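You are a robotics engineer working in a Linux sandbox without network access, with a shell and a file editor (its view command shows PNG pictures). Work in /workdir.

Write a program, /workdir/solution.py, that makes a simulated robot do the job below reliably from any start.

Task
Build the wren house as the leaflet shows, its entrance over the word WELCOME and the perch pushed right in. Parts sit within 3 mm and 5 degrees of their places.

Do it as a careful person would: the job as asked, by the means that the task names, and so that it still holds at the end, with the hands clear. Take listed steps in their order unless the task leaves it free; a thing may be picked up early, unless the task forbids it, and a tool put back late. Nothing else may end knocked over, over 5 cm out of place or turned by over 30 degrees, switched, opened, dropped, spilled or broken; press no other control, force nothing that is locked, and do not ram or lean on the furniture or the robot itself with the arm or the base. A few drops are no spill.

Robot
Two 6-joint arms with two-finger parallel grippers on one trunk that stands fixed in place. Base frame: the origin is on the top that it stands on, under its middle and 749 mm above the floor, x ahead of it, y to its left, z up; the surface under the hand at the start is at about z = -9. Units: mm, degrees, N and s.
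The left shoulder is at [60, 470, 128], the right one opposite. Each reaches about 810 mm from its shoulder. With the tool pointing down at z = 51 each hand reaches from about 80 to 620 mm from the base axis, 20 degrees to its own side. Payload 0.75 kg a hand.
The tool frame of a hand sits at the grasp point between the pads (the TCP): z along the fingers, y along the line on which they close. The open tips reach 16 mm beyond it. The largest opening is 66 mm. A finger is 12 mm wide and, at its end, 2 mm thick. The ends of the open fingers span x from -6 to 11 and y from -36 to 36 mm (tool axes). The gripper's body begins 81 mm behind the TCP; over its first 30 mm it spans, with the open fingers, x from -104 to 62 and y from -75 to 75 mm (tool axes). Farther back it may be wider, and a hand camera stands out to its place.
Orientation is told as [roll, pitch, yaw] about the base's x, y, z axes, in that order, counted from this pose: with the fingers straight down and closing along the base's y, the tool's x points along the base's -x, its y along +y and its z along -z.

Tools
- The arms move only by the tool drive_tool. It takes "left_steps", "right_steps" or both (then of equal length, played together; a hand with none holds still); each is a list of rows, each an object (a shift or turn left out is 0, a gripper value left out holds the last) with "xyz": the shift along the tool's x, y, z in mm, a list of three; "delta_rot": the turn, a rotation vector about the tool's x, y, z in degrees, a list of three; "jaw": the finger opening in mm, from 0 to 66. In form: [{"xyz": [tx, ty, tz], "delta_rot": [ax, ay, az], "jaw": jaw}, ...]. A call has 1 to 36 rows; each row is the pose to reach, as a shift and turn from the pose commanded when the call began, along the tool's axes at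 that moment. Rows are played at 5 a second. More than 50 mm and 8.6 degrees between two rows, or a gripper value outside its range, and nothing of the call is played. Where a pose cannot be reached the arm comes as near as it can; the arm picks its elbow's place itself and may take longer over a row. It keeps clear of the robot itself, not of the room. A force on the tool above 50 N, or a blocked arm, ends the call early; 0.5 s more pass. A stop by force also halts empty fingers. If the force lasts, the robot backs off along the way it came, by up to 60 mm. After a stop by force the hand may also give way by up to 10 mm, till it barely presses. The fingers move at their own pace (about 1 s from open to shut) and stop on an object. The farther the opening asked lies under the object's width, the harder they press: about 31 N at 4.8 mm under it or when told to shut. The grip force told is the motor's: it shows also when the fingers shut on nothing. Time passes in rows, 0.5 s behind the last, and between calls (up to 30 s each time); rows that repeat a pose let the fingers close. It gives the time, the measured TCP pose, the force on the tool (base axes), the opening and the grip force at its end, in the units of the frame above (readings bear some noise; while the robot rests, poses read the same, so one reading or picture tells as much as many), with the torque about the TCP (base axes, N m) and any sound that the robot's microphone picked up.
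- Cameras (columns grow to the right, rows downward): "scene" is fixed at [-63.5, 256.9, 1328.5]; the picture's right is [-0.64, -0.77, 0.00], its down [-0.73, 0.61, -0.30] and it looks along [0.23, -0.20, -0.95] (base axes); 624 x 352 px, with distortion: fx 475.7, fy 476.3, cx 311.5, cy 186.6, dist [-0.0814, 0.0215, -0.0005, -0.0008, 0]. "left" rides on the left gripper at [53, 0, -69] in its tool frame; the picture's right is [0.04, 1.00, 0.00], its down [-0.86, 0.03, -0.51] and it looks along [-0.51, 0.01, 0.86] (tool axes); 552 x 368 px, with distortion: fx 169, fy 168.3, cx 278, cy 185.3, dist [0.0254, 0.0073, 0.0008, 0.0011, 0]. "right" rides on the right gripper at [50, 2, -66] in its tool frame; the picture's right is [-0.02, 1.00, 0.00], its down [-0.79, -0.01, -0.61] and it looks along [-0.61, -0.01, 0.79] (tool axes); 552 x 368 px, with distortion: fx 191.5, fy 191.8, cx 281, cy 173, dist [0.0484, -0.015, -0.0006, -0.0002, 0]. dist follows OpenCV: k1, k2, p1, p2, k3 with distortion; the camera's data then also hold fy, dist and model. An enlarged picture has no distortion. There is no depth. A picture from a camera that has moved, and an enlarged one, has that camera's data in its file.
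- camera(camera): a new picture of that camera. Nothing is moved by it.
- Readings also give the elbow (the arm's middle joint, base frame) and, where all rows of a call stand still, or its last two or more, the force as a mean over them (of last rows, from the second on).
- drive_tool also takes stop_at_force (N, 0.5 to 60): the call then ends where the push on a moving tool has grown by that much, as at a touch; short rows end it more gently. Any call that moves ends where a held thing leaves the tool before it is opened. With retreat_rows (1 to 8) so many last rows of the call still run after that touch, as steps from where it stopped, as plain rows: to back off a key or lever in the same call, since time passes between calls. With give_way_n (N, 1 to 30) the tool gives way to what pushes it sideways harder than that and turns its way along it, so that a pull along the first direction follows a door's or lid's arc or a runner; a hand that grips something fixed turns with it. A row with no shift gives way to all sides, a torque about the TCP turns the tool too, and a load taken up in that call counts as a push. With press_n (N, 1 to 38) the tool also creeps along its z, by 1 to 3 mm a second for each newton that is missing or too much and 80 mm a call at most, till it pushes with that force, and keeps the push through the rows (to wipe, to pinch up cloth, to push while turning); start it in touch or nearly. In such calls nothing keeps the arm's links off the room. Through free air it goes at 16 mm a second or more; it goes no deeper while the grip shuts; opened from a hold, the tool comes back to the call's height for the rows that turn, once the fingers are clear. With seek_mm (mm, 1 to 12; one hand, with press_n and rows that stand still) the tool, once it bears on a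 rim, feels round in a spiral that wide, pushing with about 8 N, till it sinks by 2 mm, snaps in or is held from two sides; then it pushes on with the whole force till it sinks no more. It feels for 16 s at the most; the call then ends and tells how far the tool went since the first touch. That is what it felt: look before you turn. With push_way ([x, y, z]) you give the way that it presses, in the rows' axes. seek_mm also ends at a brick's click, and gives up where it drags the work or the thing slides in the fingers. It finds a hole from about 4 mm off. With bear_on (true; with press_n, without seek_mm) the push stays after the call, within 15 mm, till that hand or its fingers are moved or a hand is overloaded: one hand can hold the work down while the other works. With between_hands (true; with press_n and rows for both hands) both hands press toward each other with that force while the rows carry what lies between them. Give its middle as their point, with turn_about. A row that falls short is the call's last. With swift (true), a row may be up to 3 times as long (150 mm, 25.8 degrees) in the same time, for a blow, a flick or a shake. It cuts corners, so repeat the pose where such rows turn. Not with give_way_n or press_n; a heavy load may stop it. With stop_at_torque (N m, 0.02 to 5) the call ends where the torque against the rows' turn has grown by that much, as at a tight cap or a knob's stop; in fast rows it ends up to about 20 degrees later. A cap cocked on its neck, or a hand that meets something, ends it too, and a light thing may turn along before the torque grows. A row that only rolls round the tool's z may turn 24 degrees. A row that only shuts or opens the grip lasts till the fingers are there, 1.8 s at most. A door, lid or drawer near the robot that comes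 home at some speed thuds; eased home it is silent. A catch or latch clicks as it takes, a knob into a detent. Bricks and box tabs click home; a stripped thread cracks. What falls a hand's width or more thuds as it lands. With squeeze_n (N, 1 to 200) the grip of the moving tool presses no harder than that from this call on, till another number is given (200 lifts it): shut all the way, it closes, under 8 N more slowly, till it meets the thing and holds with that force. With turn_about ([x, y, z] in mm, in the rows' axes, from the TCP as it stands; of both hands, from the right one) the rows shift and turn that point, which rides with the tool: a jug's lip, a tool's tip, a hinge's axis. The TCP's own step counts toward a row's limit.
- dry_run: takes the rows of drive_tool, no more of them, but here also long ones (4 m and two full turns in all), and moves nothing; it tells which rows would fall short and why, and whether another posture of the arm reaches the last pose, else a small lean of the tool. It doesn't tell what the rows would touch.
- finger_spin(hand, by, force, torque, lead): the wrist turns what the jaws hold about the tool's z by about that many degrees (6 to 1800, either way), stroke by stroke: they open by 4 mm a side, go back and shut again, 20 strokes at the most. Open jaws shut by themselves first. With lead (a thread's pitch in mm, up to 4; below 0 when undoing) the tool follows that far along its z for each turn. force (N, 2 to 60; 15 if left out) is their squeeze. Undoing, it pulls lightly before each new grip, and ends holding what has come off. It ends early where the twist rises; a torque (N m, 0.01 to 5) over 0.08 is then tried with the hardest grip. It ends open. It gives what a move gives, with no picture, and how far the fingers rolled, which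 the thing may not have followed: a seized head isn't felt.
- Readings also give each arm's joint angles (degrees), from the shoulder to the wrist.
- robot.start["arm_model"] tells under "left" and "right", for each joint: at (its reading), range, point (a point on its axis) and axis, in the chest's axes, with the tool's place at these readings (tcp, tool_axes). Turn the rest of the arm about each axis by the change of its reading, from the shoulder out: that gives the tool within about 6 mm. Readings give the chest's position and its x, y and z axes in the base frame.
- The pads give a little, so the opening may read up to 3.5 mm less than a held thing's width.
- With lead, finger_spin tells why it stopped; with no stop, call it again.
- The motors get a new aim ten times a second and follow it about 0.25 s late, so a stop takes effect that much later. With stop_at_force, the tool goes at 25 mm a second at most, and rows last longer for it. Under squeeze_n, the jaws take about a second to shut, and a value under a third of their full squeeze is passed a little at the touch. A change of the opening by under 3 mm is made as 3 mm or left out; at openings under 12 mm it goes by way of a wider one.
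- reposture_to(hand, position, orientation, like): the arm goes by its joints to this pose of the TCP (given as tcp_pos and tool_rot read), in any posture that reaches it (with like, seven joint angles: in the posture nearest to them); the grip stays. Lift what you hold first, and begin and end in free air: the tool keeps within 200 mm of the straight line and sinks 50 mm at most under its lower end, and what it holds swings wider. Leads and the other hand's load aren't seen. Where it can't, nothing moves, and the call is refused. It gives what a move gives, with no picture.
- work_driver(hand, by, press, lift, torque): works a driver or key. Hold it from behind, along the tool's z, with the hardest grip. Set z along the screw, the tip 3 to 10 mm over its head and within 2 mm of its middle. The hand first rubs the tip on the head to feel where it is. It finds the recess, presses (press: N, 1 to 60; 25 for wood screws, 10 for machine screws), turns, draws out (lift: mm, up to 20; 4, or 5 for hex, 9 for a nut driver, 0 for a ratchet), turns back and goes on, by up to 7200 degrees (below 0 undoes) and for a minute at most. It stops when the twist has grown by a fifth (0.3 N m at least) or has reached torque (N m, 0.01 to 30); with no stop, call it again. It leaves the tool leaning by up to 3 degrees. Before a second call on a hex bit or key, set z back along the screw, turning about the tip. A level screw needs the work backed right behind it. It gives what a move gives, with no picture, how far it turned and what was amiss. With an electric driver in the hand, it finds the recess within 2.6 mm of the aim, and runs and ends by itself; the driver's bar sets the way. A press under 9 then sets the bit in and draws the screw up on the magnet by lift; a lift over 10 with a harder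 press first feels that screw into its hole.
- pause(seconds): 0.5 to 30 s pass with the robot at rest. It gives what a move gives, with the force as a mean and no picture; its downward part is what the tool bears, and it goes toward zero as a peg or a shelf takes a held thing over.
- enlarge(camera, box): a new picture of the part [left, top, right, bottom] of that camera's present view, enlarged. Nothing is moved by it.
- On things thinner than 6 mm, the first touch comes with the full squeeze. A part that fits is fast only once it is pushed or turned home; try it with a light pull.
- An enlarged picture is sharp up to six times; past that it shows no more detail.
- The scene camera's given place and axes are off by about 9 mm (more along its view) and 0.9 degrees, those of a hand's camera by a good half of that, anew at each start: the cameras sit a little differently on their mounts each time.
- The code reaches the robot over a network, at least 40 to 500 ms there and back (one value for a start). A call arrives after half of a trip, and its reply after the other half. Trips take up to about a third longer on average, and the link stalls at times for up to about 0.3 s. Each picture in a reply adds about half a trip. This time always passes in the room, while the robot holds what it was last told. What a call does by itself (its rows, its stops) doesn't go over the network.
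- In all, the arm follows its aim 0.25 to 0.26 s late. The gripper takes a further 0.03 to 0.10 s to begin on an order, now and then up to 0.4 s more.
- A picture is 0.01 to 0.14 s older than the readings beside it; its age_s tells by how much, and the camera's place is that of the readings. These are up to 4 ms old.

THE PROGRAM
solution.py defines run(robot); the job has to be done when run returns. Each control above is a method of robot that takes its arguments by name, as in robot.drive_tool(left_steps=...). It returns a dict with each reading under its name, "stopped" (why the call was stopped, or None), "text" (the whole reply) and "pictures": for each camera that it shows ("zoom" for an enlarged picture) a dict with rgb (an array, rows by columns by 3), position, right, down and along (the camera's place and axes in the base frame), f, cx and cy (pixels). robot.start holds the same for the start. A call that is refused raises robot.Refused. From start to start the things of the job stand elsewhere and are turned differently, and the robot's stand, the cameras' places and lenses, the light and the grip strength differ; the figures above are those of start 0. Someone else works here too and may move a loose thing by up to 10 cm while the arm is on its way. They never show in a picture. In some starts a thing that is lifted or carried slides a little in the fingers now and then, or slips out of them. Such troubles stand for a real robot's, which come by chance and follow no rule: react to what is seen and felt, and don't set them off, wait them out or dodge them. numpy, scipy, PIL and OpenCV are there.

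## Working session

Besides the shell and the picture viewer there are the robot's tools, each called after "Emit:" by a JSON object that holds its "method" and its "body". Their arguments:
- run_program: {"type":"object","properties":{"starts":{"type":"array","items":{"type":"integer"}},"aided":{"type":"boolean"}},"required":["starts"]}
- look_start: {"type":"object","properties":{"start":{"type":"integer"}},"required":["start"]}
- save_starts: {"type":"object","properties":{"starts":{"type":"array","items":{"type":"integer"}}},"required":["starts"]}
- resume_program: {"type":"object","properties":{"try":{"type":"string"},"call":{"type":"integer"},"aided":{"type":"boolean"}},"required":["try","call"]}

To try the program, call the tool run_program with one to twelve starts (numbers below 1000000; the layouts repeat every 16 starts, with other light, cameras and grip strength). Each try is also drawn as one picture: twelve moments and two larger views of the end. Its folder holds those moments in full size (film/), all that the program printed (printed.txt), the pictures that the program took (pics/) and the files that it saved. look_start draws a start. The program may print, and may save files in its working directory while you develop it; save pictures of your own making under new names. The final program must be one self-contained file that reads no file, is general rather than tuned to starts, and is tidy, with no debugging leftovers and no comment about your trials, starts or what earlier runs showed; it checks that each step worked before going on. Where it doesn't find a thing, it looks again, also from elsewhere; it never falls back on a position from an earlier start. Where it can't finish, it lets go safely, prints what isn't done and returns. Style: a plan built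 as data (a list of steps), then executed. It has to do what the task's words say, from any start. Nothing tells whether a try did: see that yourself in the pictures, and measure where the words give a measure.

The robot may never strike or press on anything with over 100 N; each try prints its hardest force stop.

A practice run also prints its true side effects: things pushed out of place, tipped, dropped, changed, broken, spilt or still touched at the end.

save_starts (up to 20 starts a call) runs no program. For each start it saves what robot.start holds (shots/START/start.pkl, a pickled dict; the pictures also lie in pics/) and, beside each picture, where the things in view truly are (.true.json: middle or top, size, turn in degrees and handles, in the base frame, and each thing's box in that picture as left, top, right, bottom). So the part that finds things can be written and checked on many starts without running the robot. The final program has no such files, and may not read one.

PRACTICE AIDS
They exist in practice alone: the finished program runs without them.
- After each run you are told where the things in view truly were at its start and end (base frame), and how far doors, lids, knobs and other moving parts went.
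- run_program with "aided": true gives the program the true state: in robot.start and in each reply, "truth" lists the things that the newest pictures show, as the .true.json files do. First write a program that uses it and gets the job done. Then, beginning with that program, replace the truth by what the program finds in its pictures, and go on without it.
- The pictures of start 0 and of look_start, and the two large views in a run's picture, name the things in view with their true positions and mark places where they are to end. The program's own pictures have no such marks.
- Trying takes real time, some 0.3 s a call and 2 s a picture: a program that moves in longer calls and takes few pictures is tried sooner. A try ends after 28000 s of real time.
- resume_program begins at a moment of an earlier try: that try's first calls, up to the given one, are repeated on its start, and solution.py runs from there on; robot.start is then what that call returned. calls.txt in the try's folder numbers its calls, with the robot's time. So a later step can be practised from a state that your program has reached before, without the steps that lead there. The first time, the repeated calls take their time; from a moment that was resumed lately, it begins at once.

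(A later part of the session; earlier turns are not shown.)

```bash
cd /workdir && cat src/h_job.py
```

```text
# ---------------------------------------------------------------- the plan

@dataclass(eq=False)
class Seat:
    """Where a part goes, and how. Lengths are those of the kit at its nominal size."""
    kind: str
    place: np.ndarray                   # its pose when home, in the floor's frame
    hosts: tuple                        # the parts that take it, besides the floor
    lips: list                          # the points of it that go in first
    knobs: list                         # where to press to get each of these home
    way: tuple = ((16, 0), (7.5, 0))    # its stations on the way in: how far before home, and how far aside
    short: float = 0.                   # it is let go this far before home, where the fingers would be in the way
    tilt: float = 0.                    # and it is held turned by this much about its own y till then
    leeway: float = 0.55                # how exactly it has to be lined up
    sense: int = -1                     # which way along its own z it goes in
    tight: bool = False                 # it takes a firm push, with the other hand behind the house


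Step = namedtuple("Step", "title action seat")


def gable_seat(kind, end):
    return Seat(kind, shift(y=MIDDLE + end * HALF_SPAN) @ turn(z=90 + 90 * end), (), [(-30, 0, 0), (30, 0, 0)],
                [(0, 0, 112)] * 2, ((18, 0), (9.5, 0)))


def board_seat(side, height):
    """It comes down between the roof pegs, which centre it, and then goes against the grooves' higher, inner walls."""
    way = tuple((z - height, aside) for z, aside in ((100, 4), (88.7, 4), (88.7, -1.3), (82, -1.6)))
    return Seat("board", shift(54 * side, MIDDLE, height) @ turn(z=-90 * side), GABLES, [(-51, 0, 0), (51, 0, 0)],
                [(-20, 0, 40), (20, 0, 40)], way, 0 if height else 10)


def slat_seat(side, distance):
    upper = distance == UPPER_PEG
    return Seat("slat", shift(y=MIDDLE) @ on_slope(side, distance), GABLES, [(0, -HALF_SPAN, 0), (0, HALF_SPAN, 0)],
                [(0, -38, 9), (0, 38, 9)], short=8 * upper, tilt=-9 * side * upper)


BEAM_SEAT = Seat("beam", shift(0, MIDDLE, 107) @ turn(z=90), GABLES, [(-56.5, 0, 5), (56.5, 0, 5)],
                 [(-45, 0, 30), (45, 0, 30)], ((19, -0.2), (7, -0.2), (1, -0.2)), leeway=0.4)
POT_SEAT = Seat("pot", shift(0, MIDDLE, 137), ("beam",), [(0, 0, 0)], [(0, 9, 36)])
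PERCH_SEAT = Seat("perch", shift(0, MIDDLE - HALF_SPAN - 8, PERCH_HEIGHT) @ turn(x=-90), ("entrance gable",),
                  [(0, 0, TENON)], [(0, 0, -42)], ((19, 0), (11, 0)), leeway=0.5, sense=1, tight=True)

PLAN = [
    Step("find the parts", "survey", None),
    Step("lay the floor within reach of both hands", "lay_floor", None),
    Step("plain gable onto the back pegs", "fit", gable_seat("plain gable", 1)),
    Step("entrance gable onto the pegs over WELCOME", "fit", gable_seat("entrance gable", -1)),
    Step("first lower side board", "fit", board_seat(1, 0)),
    Step("second lower side board", "fit", board_seat(-1, 0)),
    Step("first upper side board", "fit", board_seat(-1, 40)),
    Step("second upper side board", "fit", board_seat(1, 40)),
    Step("ridge beam", "fit", BEAM_SEAT),
    Step("first lower roof slat", "fit", slat_seat(1, LOWER_PEG)),
    Step("second lower roof slat", "fit", slat_seat(-1, LOWER_PEG)),
    Step("first upper roof slat", "fit", slat_seat(-1, UPPER_PEG)),
    Step("second upper roof slat", "fit", slat_seat(1, UPPER_PEG)),
    Step("chimney pot", "fit", POT_SEAT),
    Step("perch, pushed right in", "fit", PERCH_SEAT),
    Step("look the house over", "inspect", None),
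]

# How a part is held: spots for the fingertips with their prices, the axes across and into it, its thickness
# there, the tool's leans (best first), and the turns about its middle that leave it the same.
Hold = namedtuple("Hold", "spots across down thickness leans twins")
LEANS, HALF_TURNS = (0, 10, -10, 20, -20, 30, -30, 40, -40), [rot(), rot(z=180), rot(x=180), rot(y=180)]
ANY_TURN = [rot(z=angle) for angle in range(0, 360, 30)]
GABLE_HOLD = Hold({(0, 0, 96): 0}, (0, 1, 0), (0, 0, -1), 16, LEANS, [rot()])
HOLDS = {"plain gable": GABLE_HOLD, "entrance gable": GABLE_HOLD,
         "board": Hold({(x, 0, 27): abs(x) / 11 for x in (0, 9, -9, 18, -18)}, (0, 1, 0), (0, 0, -1), 10, LEANS, HALF_TURNS),
         "beam": Hold({(0, 0, 15): 0}, (0, 1, 0), (0, 0, -1), 14, LEANS, HALF_TURNS[:2]),
         "slat": Hold({(0, y, z): abs(y) / 15 + z + 1.5 for y in (0, 12, -12) for z in (-1.5, 0.3, 2.8)}, (1, 0, 0), (0, 0, -1), 40,
                      LEANS, HALF_TURNS),
         "pot": Hold({(0, 0, 16): 0}, (0, 1, 0), (0, 0, -1), 23, (*LEANS, 55, -55, 70, -70, 85, -85), ANY_TURN),
         "perch": Hold({(0, 1, -26): 0}, (1, 0, 0), (0, 1, 0), 12, (45, -45, 35, -35, 55, -55, 15, -15), ANY_TURN)}
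Grasp = namedtuple("Grasp", "cost pilot part twin grip jaw seat_twin")
LEVEL_LEANS = (27, -27, 35, -35, 45, -45)      # for a level push close over the work top


def raised(tool, by):
    """A tool pose shifted as nearly upward as the pads allow."""
    return moved(tool, by * unit(UP - tool[2, 1] * tool[:3, 1]))


def tip_touches(leans):
    """Tool poses that touch the origin from behind with the leading corner of the fingertips."""
    return [turn(y=lean) @ pose(-FINGERTIP + (4.8 * np.sign(lean), 0, 0)) for lean in leans]


# Views of the first survey for the left hand: the spot looked at, the slant of the view and the roll about it.
SURVEY = [((300, 250), (0.3, -0.1), 20), ((420, 260), (0, -0.35), 90), ((430, 260), (-0.25, 0), 165),
          ((290, 260), (-0.3, -0.2), 130), ((430, 260), (0.5, 0), -10), ((370, 260), (0, 0.35), -85),
          ((230, 60), (0.1, -0.3), -20), ((380, 0), (0.45, -0.3), 30), ((370, 0), (0, -0.45), 100)]
SURVEY_BOX = (138, 20, 414, 204)
HOUSE_HEIGHT = 215.     # with room to spare
SPARE = 16.             # by how much the fingers open to leave a part
HARDEST_PUSH = 30.
HOPELESS = 60.          # the price from which on a pose isn't tried


class Builder:
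    """Carries out the steps of the plan."""

    def __init__(self, robot):
        self.world = World(robot)
        self.left, self.right = self.pilots = [Pilot(self.world, hand) for hand in self.world.hands]
        self.floor = self.free_ground = self.seat = self.backer = None
        self.origins, self.fitted, self.lost, self.shunned, self.reckoned, self.tours = {}, {}, [], [], [], 0

    def other(self, pilot):
        return self.right if pilot is self.left else self.left

    def sized(self, T):
        return pose(T[:3, 3] * self.world.scale(), T[:3, :3])

    def house(self):
        return [part.solid() for part in (self.floor, *self.fitted.values())]

    def twins(self, kind):
        middle = SHAPES[kind].middle * self.world.scale()
        return [pose(middle, R) @ pose(-middle) for R in (HOLDS[kind].twins if kind in HOLDS else [rot()])]

    # ---- finding things

    def park(self, pilot):
        pilot.travel(hand_pose((290, 500 * pilot.arm.sign, 230), (0, 0, -70 * pilot.arm.sign)))

    def park_both(self):
        for pilot in sorted(self.pilots, key=lambda pilot: len(pilot.load())):
            with suppress(Trouble, self.world.robot.Refused):
                self.stand_down()
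                self.park(pilot)

    def tour(self):
        """Pictures of the whole work top, each time from somewhat other places."""
        pictures, change = [], 35 * bool(self.tours) * rot(z=137.5 * self.tours)[0]
        self.tours += 1
        self.park(self.right)
        for pilot in self.pilots:
            mirror = np.array([1, pilot.arm.sign, 1])
            for spot, slant, roll in SURVEY:
                with suppress(Trouble):
                    pilot.travel(pilot.viewpoint(mirror * (change + (*spot, 20)), mirror * (*slant, -1), 300, roll * pilot.arm.sign))
                    pictures += [pilot.picture(), pilot.picture(box=SURVEY_BOX)]
            self.park(pilot)
        return pictures

    def survey(self, _):
        world, pictures = self.world, self.tour()
        if not world.parts:
            calibrate(world.belief, pictures[::2])
            for hand in world.hands:
                hand.cast = colour_cast([picture for picture in pictures[::2] if picture.hand is hand])
        missing = take_stock(world, pictures)
        if missing:
            raise Trouble("not found: " + ", ".join(missing))
        gables = [part for part in world.parts if part.kind in GABLES]
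        max(gables, key=lambda gable: entrance_shows(world, pictures, gable)).kind = "entrance gable"
        self.floor = next(part for part in world.parts if part.kind == "floor")
        world.table = self.floor.pose()[2, 3] - FLOOR_THICKNESS * world.scale()
        chart = Chart(pictures)
        world.fixtures += leaflet(chart, self.floor.pose()[:3, 3], world.table)
        self.free_ground = free_ground(chart, world.parts, world.table)
        self.origins = {part: part.pose() for part in world.parts}

    def look(self, pilots, points, doubts):
        """Takes a picture of some points with each pilot and follows the doubted parts in them."""
        return self.world.track([pilot.picture(None if pilot is self.backer else points) for pilot in pilots], doubts)

    def check(self, pilots, part, doubt=1.):
        """Looks at a part, with all that it bears, and tells whether it shows."""
        points = np.vstack([member.solid().outward(member.shape.hull) for member in part.family()])
        return self.look(pilots, points, {part: doubt})[part] > 0.45

    def make_sure(self, pilots, part, doubt, tolerance):
        """Sees that a part on the work top is still about where it is believed."""
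        before = part.pose()
        if not self.check(pilots, part, doubt):
            self.lost.append(part)
        if self.lost or sum(apart(before, part.pose())) > tolerance:
            raise Trouble(f"the {part.kind} isn't where it was")

    def station(self, pilot, target, directions, distances, avoid=()):
        """Brings a camera to the first of these views that it can take with room to spare."""
        obstacles = pilot.obstacles() + list(avoid)
        for direction, distance in product(directions, distances):
            poses = [pilot.viewpoint(target, direction, distance, roll) for roll in range(0, 360, 20)]
            for T in sorted(poses, key=lambda T: pilot.length(pilot.arm.q, pilot.hand.joints_for(T))):
                q = pilot.hand.joints_for(T)
                if pilot.arm.room(q) > 4 and pilot.clearance(q, obstacles) >= pilot.MARGIN:
                    return pilot.travel(T)
        raise Trouble(f"the {pilot.arm.side} hand finds no place to look from")

    def look_round(self, pilot, spot, slants, distance):
        pictures = []
        for slant in slants:
            with suppress(Trouble):
                self.station(pilot, spot, [(*slant, -1)], (distance, distance + 50))
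                pictures += [pilot.picture(), pilot.picture(box=SURVEY_BOX)]
        return pictures

    def refind(self, part):
        """Looks for a part that isn't where it was believed: first nearby, then everywhere."""
        spot = np.r_[part.solid().middle[:2], 20]
        self.stand_down()
        for pilot in self.pilots:
            pilot.rise(self.world.table + HOUSE_HEIGHT)
        pilot = min(self.pilots, key=lambda pilot: (len(pilot.load()), -spot[1] * pilot.arm.sign))
        self.park(self.other(pilot))
        pictures = self.look_round(pilot, spot, [(0.35, 0), (0, 0.35), (-0.35, 0), (0, -0.35)], 290)
        for everywhere in (False, True):
            pictures += self.tour() if everywhere else []
            if pictures and (find_house if part.family()[1:] else find_again)(self.world, pictures, part):
                return
        raise Trouble(f"the {part.kind} is lost")

    # ---- taking things

    def grips(self, kind):
        hold = HOLDS[kind]
        for (spot, price), lean, flip in product(hold.spots.items(), hold.leans, (1, -1)):
            across = flip * np.array(hold.across)
            tips = self.sized(pose(spot, np.c_[np.cross(across, hold.down), across, hold.down]))
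            yield 0.1 * abs(abs(lean) - hold.leans[0]) + price, tips @ turn(y=lean) @ pose(-FINGERTIP)

    def awkwardness(self, pilot, tools, jaw, obstacles):
        """A price for joints near their limits and for tight places, at these tool poses."""
        joints = [pilot.hand.joints_for(T) for T in tools]
        room = min(map(pilot.arm.room, joints))
        if room < 0:
            return np.inf
        solids = [pilot.hand.solids(q, jaw) for q in joints]
        fingers = min(least_gap(s[:2], obstacles, 8.) for s in solids)
        body = min(least_gap(s[2:], obstacles, 16.) for s in solids)
        body = min([body] + [s[2].lowest() - self.world.table - RACK_HEIGHT for s in solids])
        strain = 0.25 * max(16 - room, 0) + 0.07 * max(60 - min(q[2] for q in joints), 0)
        return strain + 3 * max(2.5 - fingers, 0) + 0.3 * (8 - fingers) + 0.15 * (16 - body + max(8 - body, 0) ** 2)

    def grasps(self, pilot, parts, seat, direct):
        """Ways for a hand to take one of the parts (if direct, also into the seat), with their prices."""
        def at_seat(grip):
            if not direct:
                return 60 * (1 + (RESTS[seat.kind][0] @ grip[:3, 2])[2]) ** 2
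            tools = [self.goal(seat, back) @ grip for back in (seat.short + 1, seat.way[0][0] / 2 + seat.short, seat.way[0][0] + 21)]
            camera_up, _, rise = tools[0][2, :3]
            stance = 10 + 10 * rise + seat.tight * (25 * (rise < -0.9) - 1.5 * camera_up)
            return self.awkwardness(pilot, tools, thickness + 5, house) + stance

        def at_rest(part, tool, jaw):
            ground = min(part.solid().lowest(), self.world.table + TRAY_HEIGHT)
            scrape = ground + 0.5 - Solid(FINGERS[1], tool).lowest()
            failed = sum(sum(apart(tool, T)) < 12 for T in self.shunned)
            return self.awkwardness(pilot, [raised(tool, up) for up in (0, 25, 60)], jaw, around[part]) + 5 * max(scrape, 0) + 6 * failed

        thickness, twins, best = HOLDS[seat.kind].thickness * self.world.scale(), self.twins(seat.kind), np.inf
        house, around = pilot.obstacles(parts, other_arm=False), {part: pilot.obstacles([part], other_arm=False) for part in parts}
        for cost, grip in sorted(self.grips(seat.kind), key=lambda g: g[0]):
            if cost > best:
                return
            fitting, seat_twin = min(((at_seat(twin @ grip), twin) for twin in twins if (self.goal(seat) @ twin @ grip)[2, 2] < 0),
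                                     key=lambda f: f[0])
            for part, twin, spare in product(parts, twins, (20, 12, 7)):
                tool = part.pose() @ twin @ grip
                if abs(tool[2, 1]) < (0.27 if part.kind in ROUND else 0.7) and tool[2, 2] < -0.5 and cost + fitting + 20 / spare < best:
                    total = cost + fitting + 20 / spare + min(at_rest(part, tool, thickness + spare), HOPELESS)
                    best = min(best, total)
< truncated lines 271-475 >
...st(option):
            pilot, tool = option
            tools = [moved(tool, -T[:3, 2] * back) for back in (0, 25)]
            return self.awkwardness(pilot, tools, jaw, obstacles) - 10 * tool[:3, 2] @ T[:3, 2] + 3 * tool[2, 2]

        obstacles = pilots[0].obstacles(but, other_arm=False)
        best = min(((pilot, T @ turn(z=roll) @ touch) for pilot in pilots for roll in range(0, 360, 30) for touch in touches), key=cost)
        if cost(best) > 20:
            raise Trouble("there is no room for the fingers")
        return best

    def back_up(self, backer):
        """Sets a hand's fingertips against the back of the house, opposite the perch."""
        wall = self.floor.pose() @ self.sized(shift(0, MIDDLE + HALF_SPAN + 8, PERCH_HEIGHT) @ turn(x=90))
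        _, tool = self.poke([backer], wall @ shift(z=-3), tip_touches(LEVEL_LEANS), 50, [])
        self.stand_down()
        backer.travel(moved(tool, -wall[:3, 2] * 30))
        backer.arm.grip(50)
        backer.slide(tool, 4)
        self.backer = backer

    def stand_down(self):
        backer, self.backer = self.backer, None
        if backer:
            backer.slide(moved(backer.hand.pose(), self.floor.pose()[:3, 1] * 35))

    def enter(self, pilot, part, seat, way, offset):
        """Lines a part up, with an offset, and takes it through the stations of a way; tells whether it went."""
        def tool(back, aside):
            return self.goal(seat, back, aside) @ pose(offset) @ inv(part.local())

        axes, lip = self.goal(seat)[:3, :3], apply(part.local(), np.mean(seat.lips, 0) * self.world.scale())
        for _ in range(4):
            before = pilot.arm.aim
            pilot.approach(tool(*way[0]), lip, -seat.sense * axes[:, 2], seat.leeway, axes[:, 1])
            if pilot.arm.aim is before:
                break
            self.watch(part, seat, 0.15)
        for (_, was), (back, aside) in zip(way, way[1:]):
            if aside != was:
                pilot.slide(tool(back, aside), 3)
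            pilot.advance(tool(back + (aside != was), aside), lip, seat.sense * axes[:, 2])
            self.watch(part, seat, 0.5, 2.)
            lips = self.lips(part, seat)
            if seat.tight and abs(lips[:, :2]).max() < 1.5:
                self.pinch(pilot, part, seat)
            elif self.to_go(part, seat) > back + 2.5 and self.slant(part, seat) < 2.5 and abs(lips[:, :2]).max() < 1.5:
                pilot.press(tool(max(self.to_go(part, seat) - 5, seat.short - 1), aside), axes, 1)
                self.watch(part, seat, 0.5, 2.)
            if self.to_go(part, seat) > back + 2.5 or self.slant(part, seat) > 3.5 or lips[:, 1].max() > aside + 3.5:
                return False
        return True

    def pinch(self, pilot, part, seat):
        """Both hands press toward each other, harder whenever the part stands still, till it is home or the fingers slip."""
        def tip():
            return apply(arm.fk(arm.q), FINGERTIP)

        arm, backer, axis = pilot.arm, self.backer.arm, seat.sense * self.goal(seat)[:3, 2]
        line, stand, knob = arm.fk(arm.q), backer.q, np.array(seat.knobs[0]) * self.world.scale()
        way = np.clip(np.linalg.solve(arm.jacobian(arm.q, tip()), np.r_[axis, 0, 0, 0]) / 0.03, -1, 1)
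        force, most, reach = 4., HARDEST_PUSH, tip() @ axis + self.to_go(part, seat)
        arm.trim = backer.trim = 0.
        for _ in range(30):
            before, stray = self.to_go(part, seat), tip() - apply(line, FINGERTIP)
            line, on_rim = moved(line, axis * (axis @ stray)), before > TENON - 0.7 and force > 12
            if force > most or on_rim or tip() @ axis + before > reach + 14 or np.linalg.norm(np.cross(stray, axis)) > 7:
                break
            backer.lean(stand, -force * axis)
            arm.lean(arm.ik(line), force * axis, way)
            self.watch(part, seat, 1., 1., [pilot])
            if not pilot.load():
                off = apply(self.goal(seat, self.to_go(part, seat)), knob) - apply(part.pose(), knob)
                line = moved(line, tip() + off - apply(line, FINGERTIP))
            if self.to_go(part, seat) < 0.7:
                most = min(most, force + 2.5)
            force += 2.5 * (before - self.to_go(part, seat) < 1)
        for share in (0.35, 0.5, 1.):
            arm.relax(share)
            backer.relax(share)

    def draw_out(self, pilot, part, seat):
        lips = self.lips(part, seat)
        if abs(lips[:, :2]).max() < 25:
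            way = max(seat.way[0][0] + 8 - lips[:, 2].min(), 0)
            pilot.slide(moved(pilot.hand.pose(), -seat.sense * self.goal(seat)[:3, 2] * way))

    def insert(self, pilot, part, seat):
        """Takes a held part into its seat."""
        first, aside = seat.way[0]
        self.post_watcher(pilot, seat, [self.goal(seat, back) @ inv(part.local()) for back in (0, first + 21)])
        self.make_sure([self.other(pilot)], self.floor, 1, 12)
        pilot.travel(self.goal(seat, first + 18, aside) @ inv(part.local()), 30)
        self.watch(part, seat, 1.)
        offset = np.zeros(3)
        for tries in range(8):
            pilot.slide(self.goal(seat, first + 6, aside) @ inv(part.local()), 6)
            self.watch(part, seat, 0.3, 1. + bool(tries))
            if seat.tight:
                self.back_up(self.other(pilot))
                self.watch(part, seat, 0.1, 2.)
            if self.enter(pilot, part, seat, [(back, min(wide, 1) if tries % 2 else wide) for back, wide in seat.way], offset):
                break
            sunk = -self.lips(part, seat)[:, 2] @ (seat.lips - np.mean(seat.lips, 0))
            offset = 0.4 * seat.leeway * np.sqrt(tries) * rot(z=137.5 * tries)[1] + (seat.kind == "board") * np.clip(sunk / 200, -0.6, 0.6)
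            self.draw_out(pilot, part, seat)
        else:
            raise Trouble(f"the {part.kind} won't go in")
        for effort in range(3):
            if seat.tight or self.to_go(part, seat) < seat.short * 1.3 + 1.2 or self.slant(part, seat) > 10:
                break
            pilot.press(self.goal(seat, seat.short - 1 if seat.short else -1 - 2 * effort) @ inv(part.local()), self.goal(seat)[:3, :3], effort)
            self.watch(part, seat, 0.5, 2.)

    def settle(self, part, seat, back):
        """Believes a part in its seat, about so far before home."""
        part.put(self.floor, inv(self.floor.pose()) @ self.goal(seat, back), SEATED + back * np.array([0, 0, 1.3, 0.4, 0.4, 0]),
                 self.sized(seat.place))

    def let_go(self, pilot, part, seat):
        pilot.arm.relax()
        pilot.arm.grip(pilot.arm.width + 7)
        self.settle(part, seat, max(self.to_go(part, seat), 0) / (1 if seat.tight else 3))
        self.fitted[seat] = part
        pilot.slide(moved(pilot.hand.pose(), -seat.sense * self.goal(seat)[:3, 2] * 40))
        self.appraise(pilot, part, seat)

    def appraise(self, pilot, part, seat):
        """Looks from two sides at a part that a hand has just left."""
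        if self.backer:
            self.watch(part, seat, 0.3, 3.)
            self.post_watcher(pilot, seat, [])
        self.watch(part, seat, 0.3, 3.)

    def tamp(self, part, seat, effort):
        """Presses with shut fingers on the end of a part that isn't home."""
        knob = self.sized(pose(seat.knobs[self.lips(part, seat)[:, 2].argmax()], rot(x=90 - 90 * seat.sense)))
        pilots = [pilot for pilot in self.pilots if pilot is not self.backer]
        pilot, tool = self.poke(pilots, self.goal(seat) @ knob, tip_touches(LEVEL_LEANS[1::2] if seat.tight else LEANS[:5]), 0, [part])
        back = -seat.sense * self.goal(seat)[:3, 2]
        start = moved(tool, back * (self.to_go(part, seat) + 30))
        if seat.tight:
            self.back_up(self.other(pilot))
        else:
            self.post_watcher(pilot, seat, [tool, start])
        pilot.travel(start)
        pilot.arm.grip(0)
        pilot.slide(moved(tool, back * (self.to_go(part, seat) + 2 + 8 * seat.tight)), 6)
        if seat.tight:
            touch = inv(self.goal(seat) @ knob) @ tool
            for gap in (5, 3):
                self.watch(part, seat, 0.3, 2.)
                T = pose(apply(part.pose(), knob[:3, 3]), (self.goal(seat) @ knob)[:3, :3]) @ touch
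                pilot.approach(moved(T, back * gap), FINGERTIP, back, 0.8)
            pilot.advance(moved(T, -back * 2), FINGERTIP, -back)
            self.pinch(pilot, part, seat)
        else:
            pilot.press(moved(tool, -back * (1 + 2 * effort)), self.goal(seat)[:3, :3], effort)
        pilot.slide(start)
        pilot.arm.grip(10 if seat.tight else 40)
        self.settle(part, seat, max(self.to_go(part, seat), 0) / 2)
        self.appraise(pilot, part, seat)

    def drive_home(self, seat):
        """Sees to it that a part that has been let go sits right down; one that won't counts as loose again."""
        part = self.fitted[seat]
        for effort in range(3):
            if self.to_go(part, seat) < (1 if seat.tight else 1.3) or abs(self.lips(part, seat)[:, :2]).max() > 4:
                break
            self.tamp(part, seat, effort)
        if self.to_go(part, seat) > 2 or abs(self.lips(part, seat)[:, :2]).max() > 4:
            raise Trouble(f"the {part.kind} won't go home")

    def fetch(self, seat):
        """The hand that holds the part for a seat, and the part. One that lies awkwardly is first put somewhere better."""
        def better(site):
            probe.kind = seat.kind
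            probe.put(None, site, RESTING)
            return self.choose(seat, True, [probe]).cost < min(grasp.cost - 10, 20)

        for pilot in self.pilots:
            if pilot.load():
                return pilot, pilot.load()[0]
        if not self.fitted:
            self.seat = None
            self.lay_floor(None)
        self.seat, grasp, probe = seat, self.choose(seat), self.world.probe
        interim = self.choose(seat, False) if grasp.cost > 22 else grasp
        if interim.cost < grasp.cost - 16:
            self.set_down(*self.pick(interim), better)
            grasp = self.choose(seat)
        return self.pick(grasp)

    def fit(self, seat):
        if seat not in self.fitted:
            pilot, part = self.fetch(seat)
            self.insert(pilot, part, seat)
            self.let_go(pilot, part, seat)
        self.drive_home(seat)
        self.seat = None

    def look_over(self, doubts, slant):
        """Looks at the house with both hands, from across its corners."""
        self.stand_down()
        for pilot in self.pilots:
            directions = [(slant * k, -pilot.arm.sign, z) for z in (-0.6, -1.2) for k in (1, 0.7, 0.4, 0)] @ self.floor.pose()[:3, :3].T
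            self.station(pilot, apply(self.floor.pose(), (0, MIDDLE, 70)), directions, (270, 320))
            if pilot.arm.width < 60:
                pilot.arm.grip(66)
        return self.look(self.pilots, apply(self.floor.pose(), box(-85, 85, -100, 100, -10, 165)), doubts)

    def inspect(self, _):
        for step in PLAN:
            if step.seat and step.seat not in self.fitted:
                self.fit(step.seat)
        views = [self.look_over({self.floor: 3}, slant) for slant in (0.7, -0.7)]
        for seat, part in self.fitted.items():
            if part.kind != "board" and max(shown[part] for shown in views) < 0.5:
                self.seat = None if part.kind in GABLES else seat
                raise Trouble(f"the {part.kind} doesn't show in its place")
            if self.to_go(part, seat) > 2 and part.kind not in WALLS:
                self.drive_home(seat)
            middle = pose(part.shape.middle)
            mm, degrees = apart(part.pose() @ middle, self.floor.pose() @ self.sized(seat.place) @ middle)
            if mm > 3 or degrees > 5:
                raise Trouble(f"the {part.kind} sits {mm:.1f} mm and {degrees:.1f} degrees off")

    # ---- when something has gone wrong

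    def reckon(self, part, seat):
        """Finds out what has become of a part that was let go, or fell, near its seat."""
        self.settle(part, seat, 4)
        shows = self.look_over({self.floor: 3, part: 1}, -0.7 * np.sign(seat.place[0, 3] + 0.1))[part] > 0.55
        stuck = seat in self.reckoned and self.to_go(part, seat) > 2 and not seat.tight
        self.reckoned.append(seat)
        if not shows or stuck or abs(self.lips(part, seat)[:, :2]).max() > 2.5:
            del self.fitted[seat]
            part.put(None, part.pose(), GRIPPED, pose(part.solid().middle))
            if not shows:
                self.lost.append(part)
                raise Trouble(f"the {part.kind} fell")

    def give_up_hold(self, pilot, part, seat):
        """Opens a hand whose part has slipped out, or has gone far enough into its seat to stay there."""
        if seat and abs(self.lips(part, seat)[:, :2]).max() < 25:
            self.settle(part, seat, 4)
            self.fitted[seat] = part
        else:
            part.put(None, moved(part.pose(), UP * (self.world.table - part.solid().lowest())), RESTING)
            self.lost.append(part)
        pilot.arm.grip(pilot.arm.width + 7)
        pilot.slide(moved(pilot.hand.pose(), -40 * pilot.hand.pose()[:3, 2]))

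    def recover(self, afresh):
        """Finds again what has left the fingers or its place. A held part is put down if the step is to begin afresh."""
        seat = self.seat
        for pilot in self.pilots:
            for part in pilot.load():
                pilot.arm.grip(0)
                if pilot.arm.width < 2.5 or seat and seat.tight and np.linalg.norm(self.lips(part, seat)) < TENON - 1.5:
                    self.give_up_hold(pilot, part, seat)
                elif seat:
                    self.draw_out(pilot, part, seat)
        while self.lost:
            self.refind(self.lost[-1])
            self.lost.pop()
        if seat in self.fitted:
            self.reckon(self.fitted[seat], seat)
        if afresh or not seat:
            self.empty_hands()
        self.park_both()

    def empty_hands(self):
        for pilot in self.pilots:
            for part in pilot.load():
                self.set_down(pilot, part)

    def carry_out(self, step):
        """Does a step, trying again after trouble; tells what stood in the way if it can't be done."""
        for tries in range(10):
            try:
                if tries:
                    self.recover(afresh=tries % 2 == 0)
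                return getattr(self, step.action)(step.seat)
            except (Trouble, self.world.robot.Refused) as trouble:
                obstacle = str(trouble)
        return obstacle

    def withdraw(self):
        with suppress(Trouble, self.world.robot.Refused):
            self.empty_hands()
        self.park_both()


def run(robot):
    builder = Builder(robot)
    for done, step in enumerate(PLAN):
        obstacle = builder.carry_out(step)
        if obstacle:
            print(f"Stopped: {obstacle}. Not done: " + "; ".join(step.title for step in PLAN[done:]))
            break
    builder.withdraw()
```

```bash
cd /workdir && sed -n 270,478p src/h_job.py
```

```text
                    best = min(best, total)
                    yield Grasp(total, pilot, part, twin, grip, thickness + spare, seat_twin)

    def choose(self, seat, direct=True, parts=None):
        """The best grasp on one of the parts. If none are given, any loose one of the kind will do, but one at the house goes first."""
        parts = parts or [part for part in self.world.parts if part.kind == seat.kind and part.bearer is None]
        parts = [part for part in parts if least_gap([part.solid()], self.house(), 10.) < 10] or parts
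        grasps = [grasp for pilot in self.pilots for grasp in self.grasps(pilot, parts, seat, direct)]
        if not grasps:
            self.lost += parts[:1]
            raise Trouble(f"no hand can take the {seat.kind} as it lies")
        return min(grasps, key=lambda grasp: grasp.cost)

    def pick(self, grasp):
        pilot, part = grasp.pilot, grasp.part
        if grasp.cost >= HOPELESS:
            self.lost.append(part)
            raise Trouble(f"no hand can get at the {part.kind}")
        self.take(pilot, part, grasp.twin @ grasp.grip, grasp.jaw, HOLDS[part.kind].thickness * self.world.scale())
        part.put(pilot.hand, part.local() @ grasp.twin @ inv(grasp.seat_twin), GRIPPED, pose(FINGERTIP))
        pilot.slide(raised(pilot.hand.pose(), 45))
        return pilot, part

    def take(self, pilot, part, grip, jaw, thickness):
        """Shuts a hand on a part, having seen at each stage that it is still there."""
        if least_gap(pilot.hand.solids(pilot.joints(raised(part.pose() @ grip, 40)), jaw), self.other(pilot).solids(), 50.) < 50:
            self.stand_down()
            self.park(self.other(pilot))
        self.shunned.append(part.pose() @ grip)
        pilot.travel(raised(part.pose() @ grip, 55))
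        pilot.arm.grip(max(jaw, 40))
        for up, doubt in ((55, 4), (27, 1), (0, 1)):
            self.make_sure([pilot], part, doubt, 4 + up / 5)
            if up == 55:
                pilot.arm.grip(jaw)
                pilot.slide(raised(part.pose() @ grip, 27))
            elif up:
                tool = part.pose() @ grip
                back = unit(delta(tool, raised(tool, 1))[:3])
                pilot.approach(raised(tool, up), FINGERTIP, back, 0.3 + (jaw - thickness) / 25)
                pilot.advance(tool, FINGERTIP, -back, 3)
        pilot.arm.relax()
        pilot.arm.grip(0)
        if not -4 < pilot.arm.width - thickness < 2.5:
            self.lost.append(part)
            pilot.arm.grip(jaw)
            pilot.slide(raised(pilot.hand.pose(), 60))
            raise Trouble(f"the fingers missed the {part.kind}")
        self.shunned.pop()
        held = inv(pilot.hand.pose()) @ part.pose()
        error = delta(pose(FINGERTIP), held @ grip @ pose(FINGERTIP)) * (1, 0, 1, 0, 1, 0)
        part.put(pilot.hand, nudge(pose(FINGERTIP), error) @ pose(-FINGERTIP) @ inv(grip), GRIPPED, pose(FINGERTIP))
        for neighbour in self.world.parts:
            if neighbour.bearer is None:
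                neighbour.loosen(2 * NUDGED)

    # ---- setting things down

    def elbow_room(self, part, T):
        """How far a part that lay at T would be from the racks and whatever else was on the work top at first."""
        cells = ((apply(T, part.shape.skin * self.world.scale()) - PLAN_CORNER)[:, :2] / Chart.STEP).astype(int)
        return self.free_ground[tuple(np.clip(cells, 0, np.array(self.free_ground.shape) - 1).T)].min()

    def lower(self, pilot, part, site):
        """Carries a part to a pose on the work top and lets go of it there."""
        pilot.travel(moved(site @ inv(part.local()), UP * 35), 20)
        self.check(self.pilots, part)
        pilot.slide(site @ inv(part.local()), 6)
        pilot.advance(moved(site @ inv(part.local()), -UP), FINGERTIP, -UP)
        pilot.arm.relax()
        pilot.arm.grip(pilot.arm.width + SPARE)
        part.put(None, site, RESTING)
        pilot.slide(raised(pilot.hand.pose(), 60))
        self.make_sure(self.pilots, part, 1, 40)

    def sites(self, part):
        """Poses to put a part down at, with their prices: where its like lay at first, and free spots of the work top."""
        if part.kind not in WALLS:
            yield from ((0, T) for other, T in self.origins.items() if other.kind == part.kind)
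        for x, y, angle in product(range(130, 480, 30), range(-390, 391, 30), range(0, 360, 30)):
            solid = Solid(part.shape, pose((x, y, 0), rot(z=angle) @ RESTS[part.kind][0]), self.world.scale())
            site = moved(solid.T, UP * (self.world.table - solid.lowest()))
            if self.elbow_room(part, site) > 6:
                yield 2 + abs(x - 280) / 50, site

    def set_down(self, pilot, part, suits=lambda site: True):
        """Puts a held part on a free spot, if possible one that suits."""
        def price(option):
            base, site, tool = option
            gap = least_gap([Solid(part.shape, site, self.world.scale())], obstacles, 25.)
            if gap < 6:
                return np.inf
            return base + (25 - gap) / 5 + self.awkwardness(pilot, [tool, raised(tool, 50)], pilot.arm.width + SPARE, obstacles)

        obstacles, options, tried = pilot.obstacles(other_arm=False), [], []
        for (base, site), twin in product(self.sites(part), self.twins(part.kind)):
            tool = site @ twin @ inv(part.local())
            if tool[2, 2] < -0.5 and abs(tool[2, 1]) < 0.27:
                options.append((base + pilot.length(pilot.arm.q, pilot.hand.joints_for(tool)) / 200, site @ twin, tool))
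        for cost, site in sorted(((price(option), option[1]) for option in options), key=lambda priced: priced[0]):
            if cost < (12 if tried else HOPELESS) and all(sum(apart(site, other)) > 70 for other in tried):
                tried.append(site)
                if suits(site):
                    tried = [site]
                    break
        if not tried:
            raise Trouble(f"there is no room to put the {part.kind} down")
        self.stand_down()
        self.park(self.other(pilot))
        self.lower(pilot, part, tried[0])

    def floor_site(self):
        """A free place to build at: the left hand has to reach the entrance's pegs, and the right one to pass the trunk."""
        def cost(site):
            x, y, angle = site
            room = self.elbow_room(self.floor, shift(x, y) @ turn(z=angle))
            cramped = max(1.7 * angle - y - 42, 0) + max(232 - x + 0.4 * y - 1.8 * angle, 0)
            return 0.15 * abs(x - 255) + 0.1 * abs(y) + 0.2 * abs(angle) + cramped - 0.6 * min(room, 20) - 3 * min(room, 10)

        x, y, angle = min(product(range(215, 340, 10), range(-90, 91, 5), range(-9, 10, 3)), key=cost)
        return shift(x, y, self.world.table + FLOOR_THICKNESS * self.world.scale()) @ turn(z=angle)

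    def clear_site(self, site):
        """Takes loose parts off the place to build at."""
        def clear(T):
            return least_gap([Solid(part.shape, T, self.world.scale())], [lot], 2.) > 1

        lot = Solid(self.floor.shape, site, 1.25 * self.world.scale())
        for part in self.world.parts:
            if part is not self.floor and part.on_work_top() and not clear(part.pose()):
                seat = next(step.seat for step in PLAN if step.seat and step.seat.kind == part.kind)
                self.set_down(*self.pick(self.choose(seat, False, [part])), lambda T: apart(T, site)[0] > 190 and clear(T))

    def peg_grasps(self, site):
        for pilot, (x, y), flip in product(self.pilots, FLOOR_PEGS, (1, -1)):
            across = flip * unit((x, y, 0))
            grip = self.sized(pose((x, y, 1.5), np.c_[np.cross(across, -UP), across, -UP])) @ pose(-FINGERTIP)
            tools = [moved(T @ grip, UP * up) for T in (self.floor.pose(), site) for up in (0, 60)]
            cost = self.awkwardness(pilot, tools, 24, pilot.obstacles([self.floor], other_arm=False)) + 0.2 * np.hypot(x, y)
            cost += pilot.length(pilot.hand.joints_for(tools[0]), pilot.hand.joints_for(tools[2])) / 200
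            yield Grasp(cost, pilot, self.floor, pose(), grip, 24, pose())

    def lay_floor(self, _):
        floor, site = self.floor, self.floor_site()
        for _ in range(3):
            if (np.array(apart(floor.pose(), site)) < (12, 6)).all() and floor.pose()[2, 2] > 0.9997:
                return
            self.clear_site(site)
            grasp = min(self.peg_grasps(site), key=lambda grasp: grasp.cost)
            pilot, watcher = grasp.pilot, self.other(grasp.pilot)
            self.station(watcher, site[:3, 3], [(0, -watcher.arm.sign, -0.8)], (330, 380))
            self.take(pilot, floor, grasp.grip, grasp.jaw, 2 * PEG_RADIUS)
            pilot.slide(moved(pilot.hand.pose(), UP * 40))
            self.check(self.pilots, floor)
            self.lower(pilot, floor, site)
        raise Trouble("the floor didn't come to lie where it should")

    # ---- fitting parts

    def goal(self, seat, back=0., aside=0.):
        """A part's pose so far before home; it follows the play of the parts that take it."""
        T = self.floor.pose() @ self.sized(seat.place @ shift(z=-seat.sense * back))
        hosts = [(part.pose(), self.floor.pose() @ self.sized(s.place)) for s, part in self.fitted.items() if s.kind in seat.hosts]
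        if hosts:
            lips = apply(T, np.array(seat.lips) * self.world.scale())
            nearest = [min(hosts, key=lambda host: np.linalg.norm(host[0][:3, 3] - lip)) for lip in lips]
            there = np.array([apply(seen @ inv(meant), lip) for (seen, meant), lip in zip(nearest, lips)])
            spin = np.degrees(np.cross(unit(lips[-1] - lips[0]), unit(there[-1] - there[0])))
            T = nudge(T, np.r_[(there - lips).mean(0), spin])
        return T @ shift(y=aside) @ turn(y=seat.tilt * (back > 5))

    def lips(self, part, seat):
        """Where the points that go in first are against home, in the seat's axes; z counts backward."""
        points = np.array(seat.lips) * self.world.scale()
        return (apply(inv(self.goal(seat)) @ part.pose(), points) - points) * (1, 1, -seat.sense)

    def to_go(self, part, seat):
        return self.lips(part, seat)[:, 2].max() / self.world.scale()

    def slant(self, part, seat):
        return np.ptp(self.lips(part, seat)[:, 2])

    def watch(self, part, seat, slip=0.3, shove=1., pilots=None):
        """Looks with both hands at a part and its seat."""
        mouth = apply(self.goal(seat, seat.way[1][0] + 4), np.array(seat.lips)[:, None] + box(-25, 25, -25, 25, -20, 20))
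        points = np.vstack([part.solid().outward(part.shape.hull), *mouth])
        shown = self.look(pilots or self.pilots, points, {self.floor: shove, part: slip})
        if shown[self.floor] < 0.45 and not self.backer:
            self.lost.append(self.floor)
            raise Trouble("the house doesn't show where it should")
        if shown[part] < 0.4:
            raise Trouble(f"the {part.kind} doesn't show where it should")

    def post_watcher(self, pilot, seat, tools):
        """Brings the other hand to where it sees the seat and is out of the way of the tool at these poses."""
        self.stand_down()
        watcher, side = self.other(pilot), np.sign(seat.place[0, 3] + 0.1)
        directions = [(-side * slant, -watcher.arm.sign, -0.5) for slant in (0.25, 0, -0.25)]
        if seat.tight:
            directions = [(x, y, z) for z in (-0.8, -1.3, -2) for y in (0.4, 0.2, 0) for x in (1, -1)] + directions
        self.station(watcher, apply(self.goal(seat, seat.way[1][0] + 4), np.mean(seat.lips, 0)), directions @ self.floor.pose()[:3, :3].T,
                     (230, 270, 320), [solid for T in tools for solid in pilot.hand.solids(pilot.joints(T), 40)])

    def poke(self, pilots, T, touches, jaw, but):
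        """The hand and tool pose that best touch T's origin in one of these ways, coming along its z."""
        def cost(option):
            pilot, tool = option
            tools = [moved(tool, -T[:3, 2] * back) for back in (0, 25)]
            return self.awkwardness(pilot, tools, jaw, obstacles) - 10 * tool[:3, 2] @ T[:3, 2] + 3 * tool[2, 2]
```

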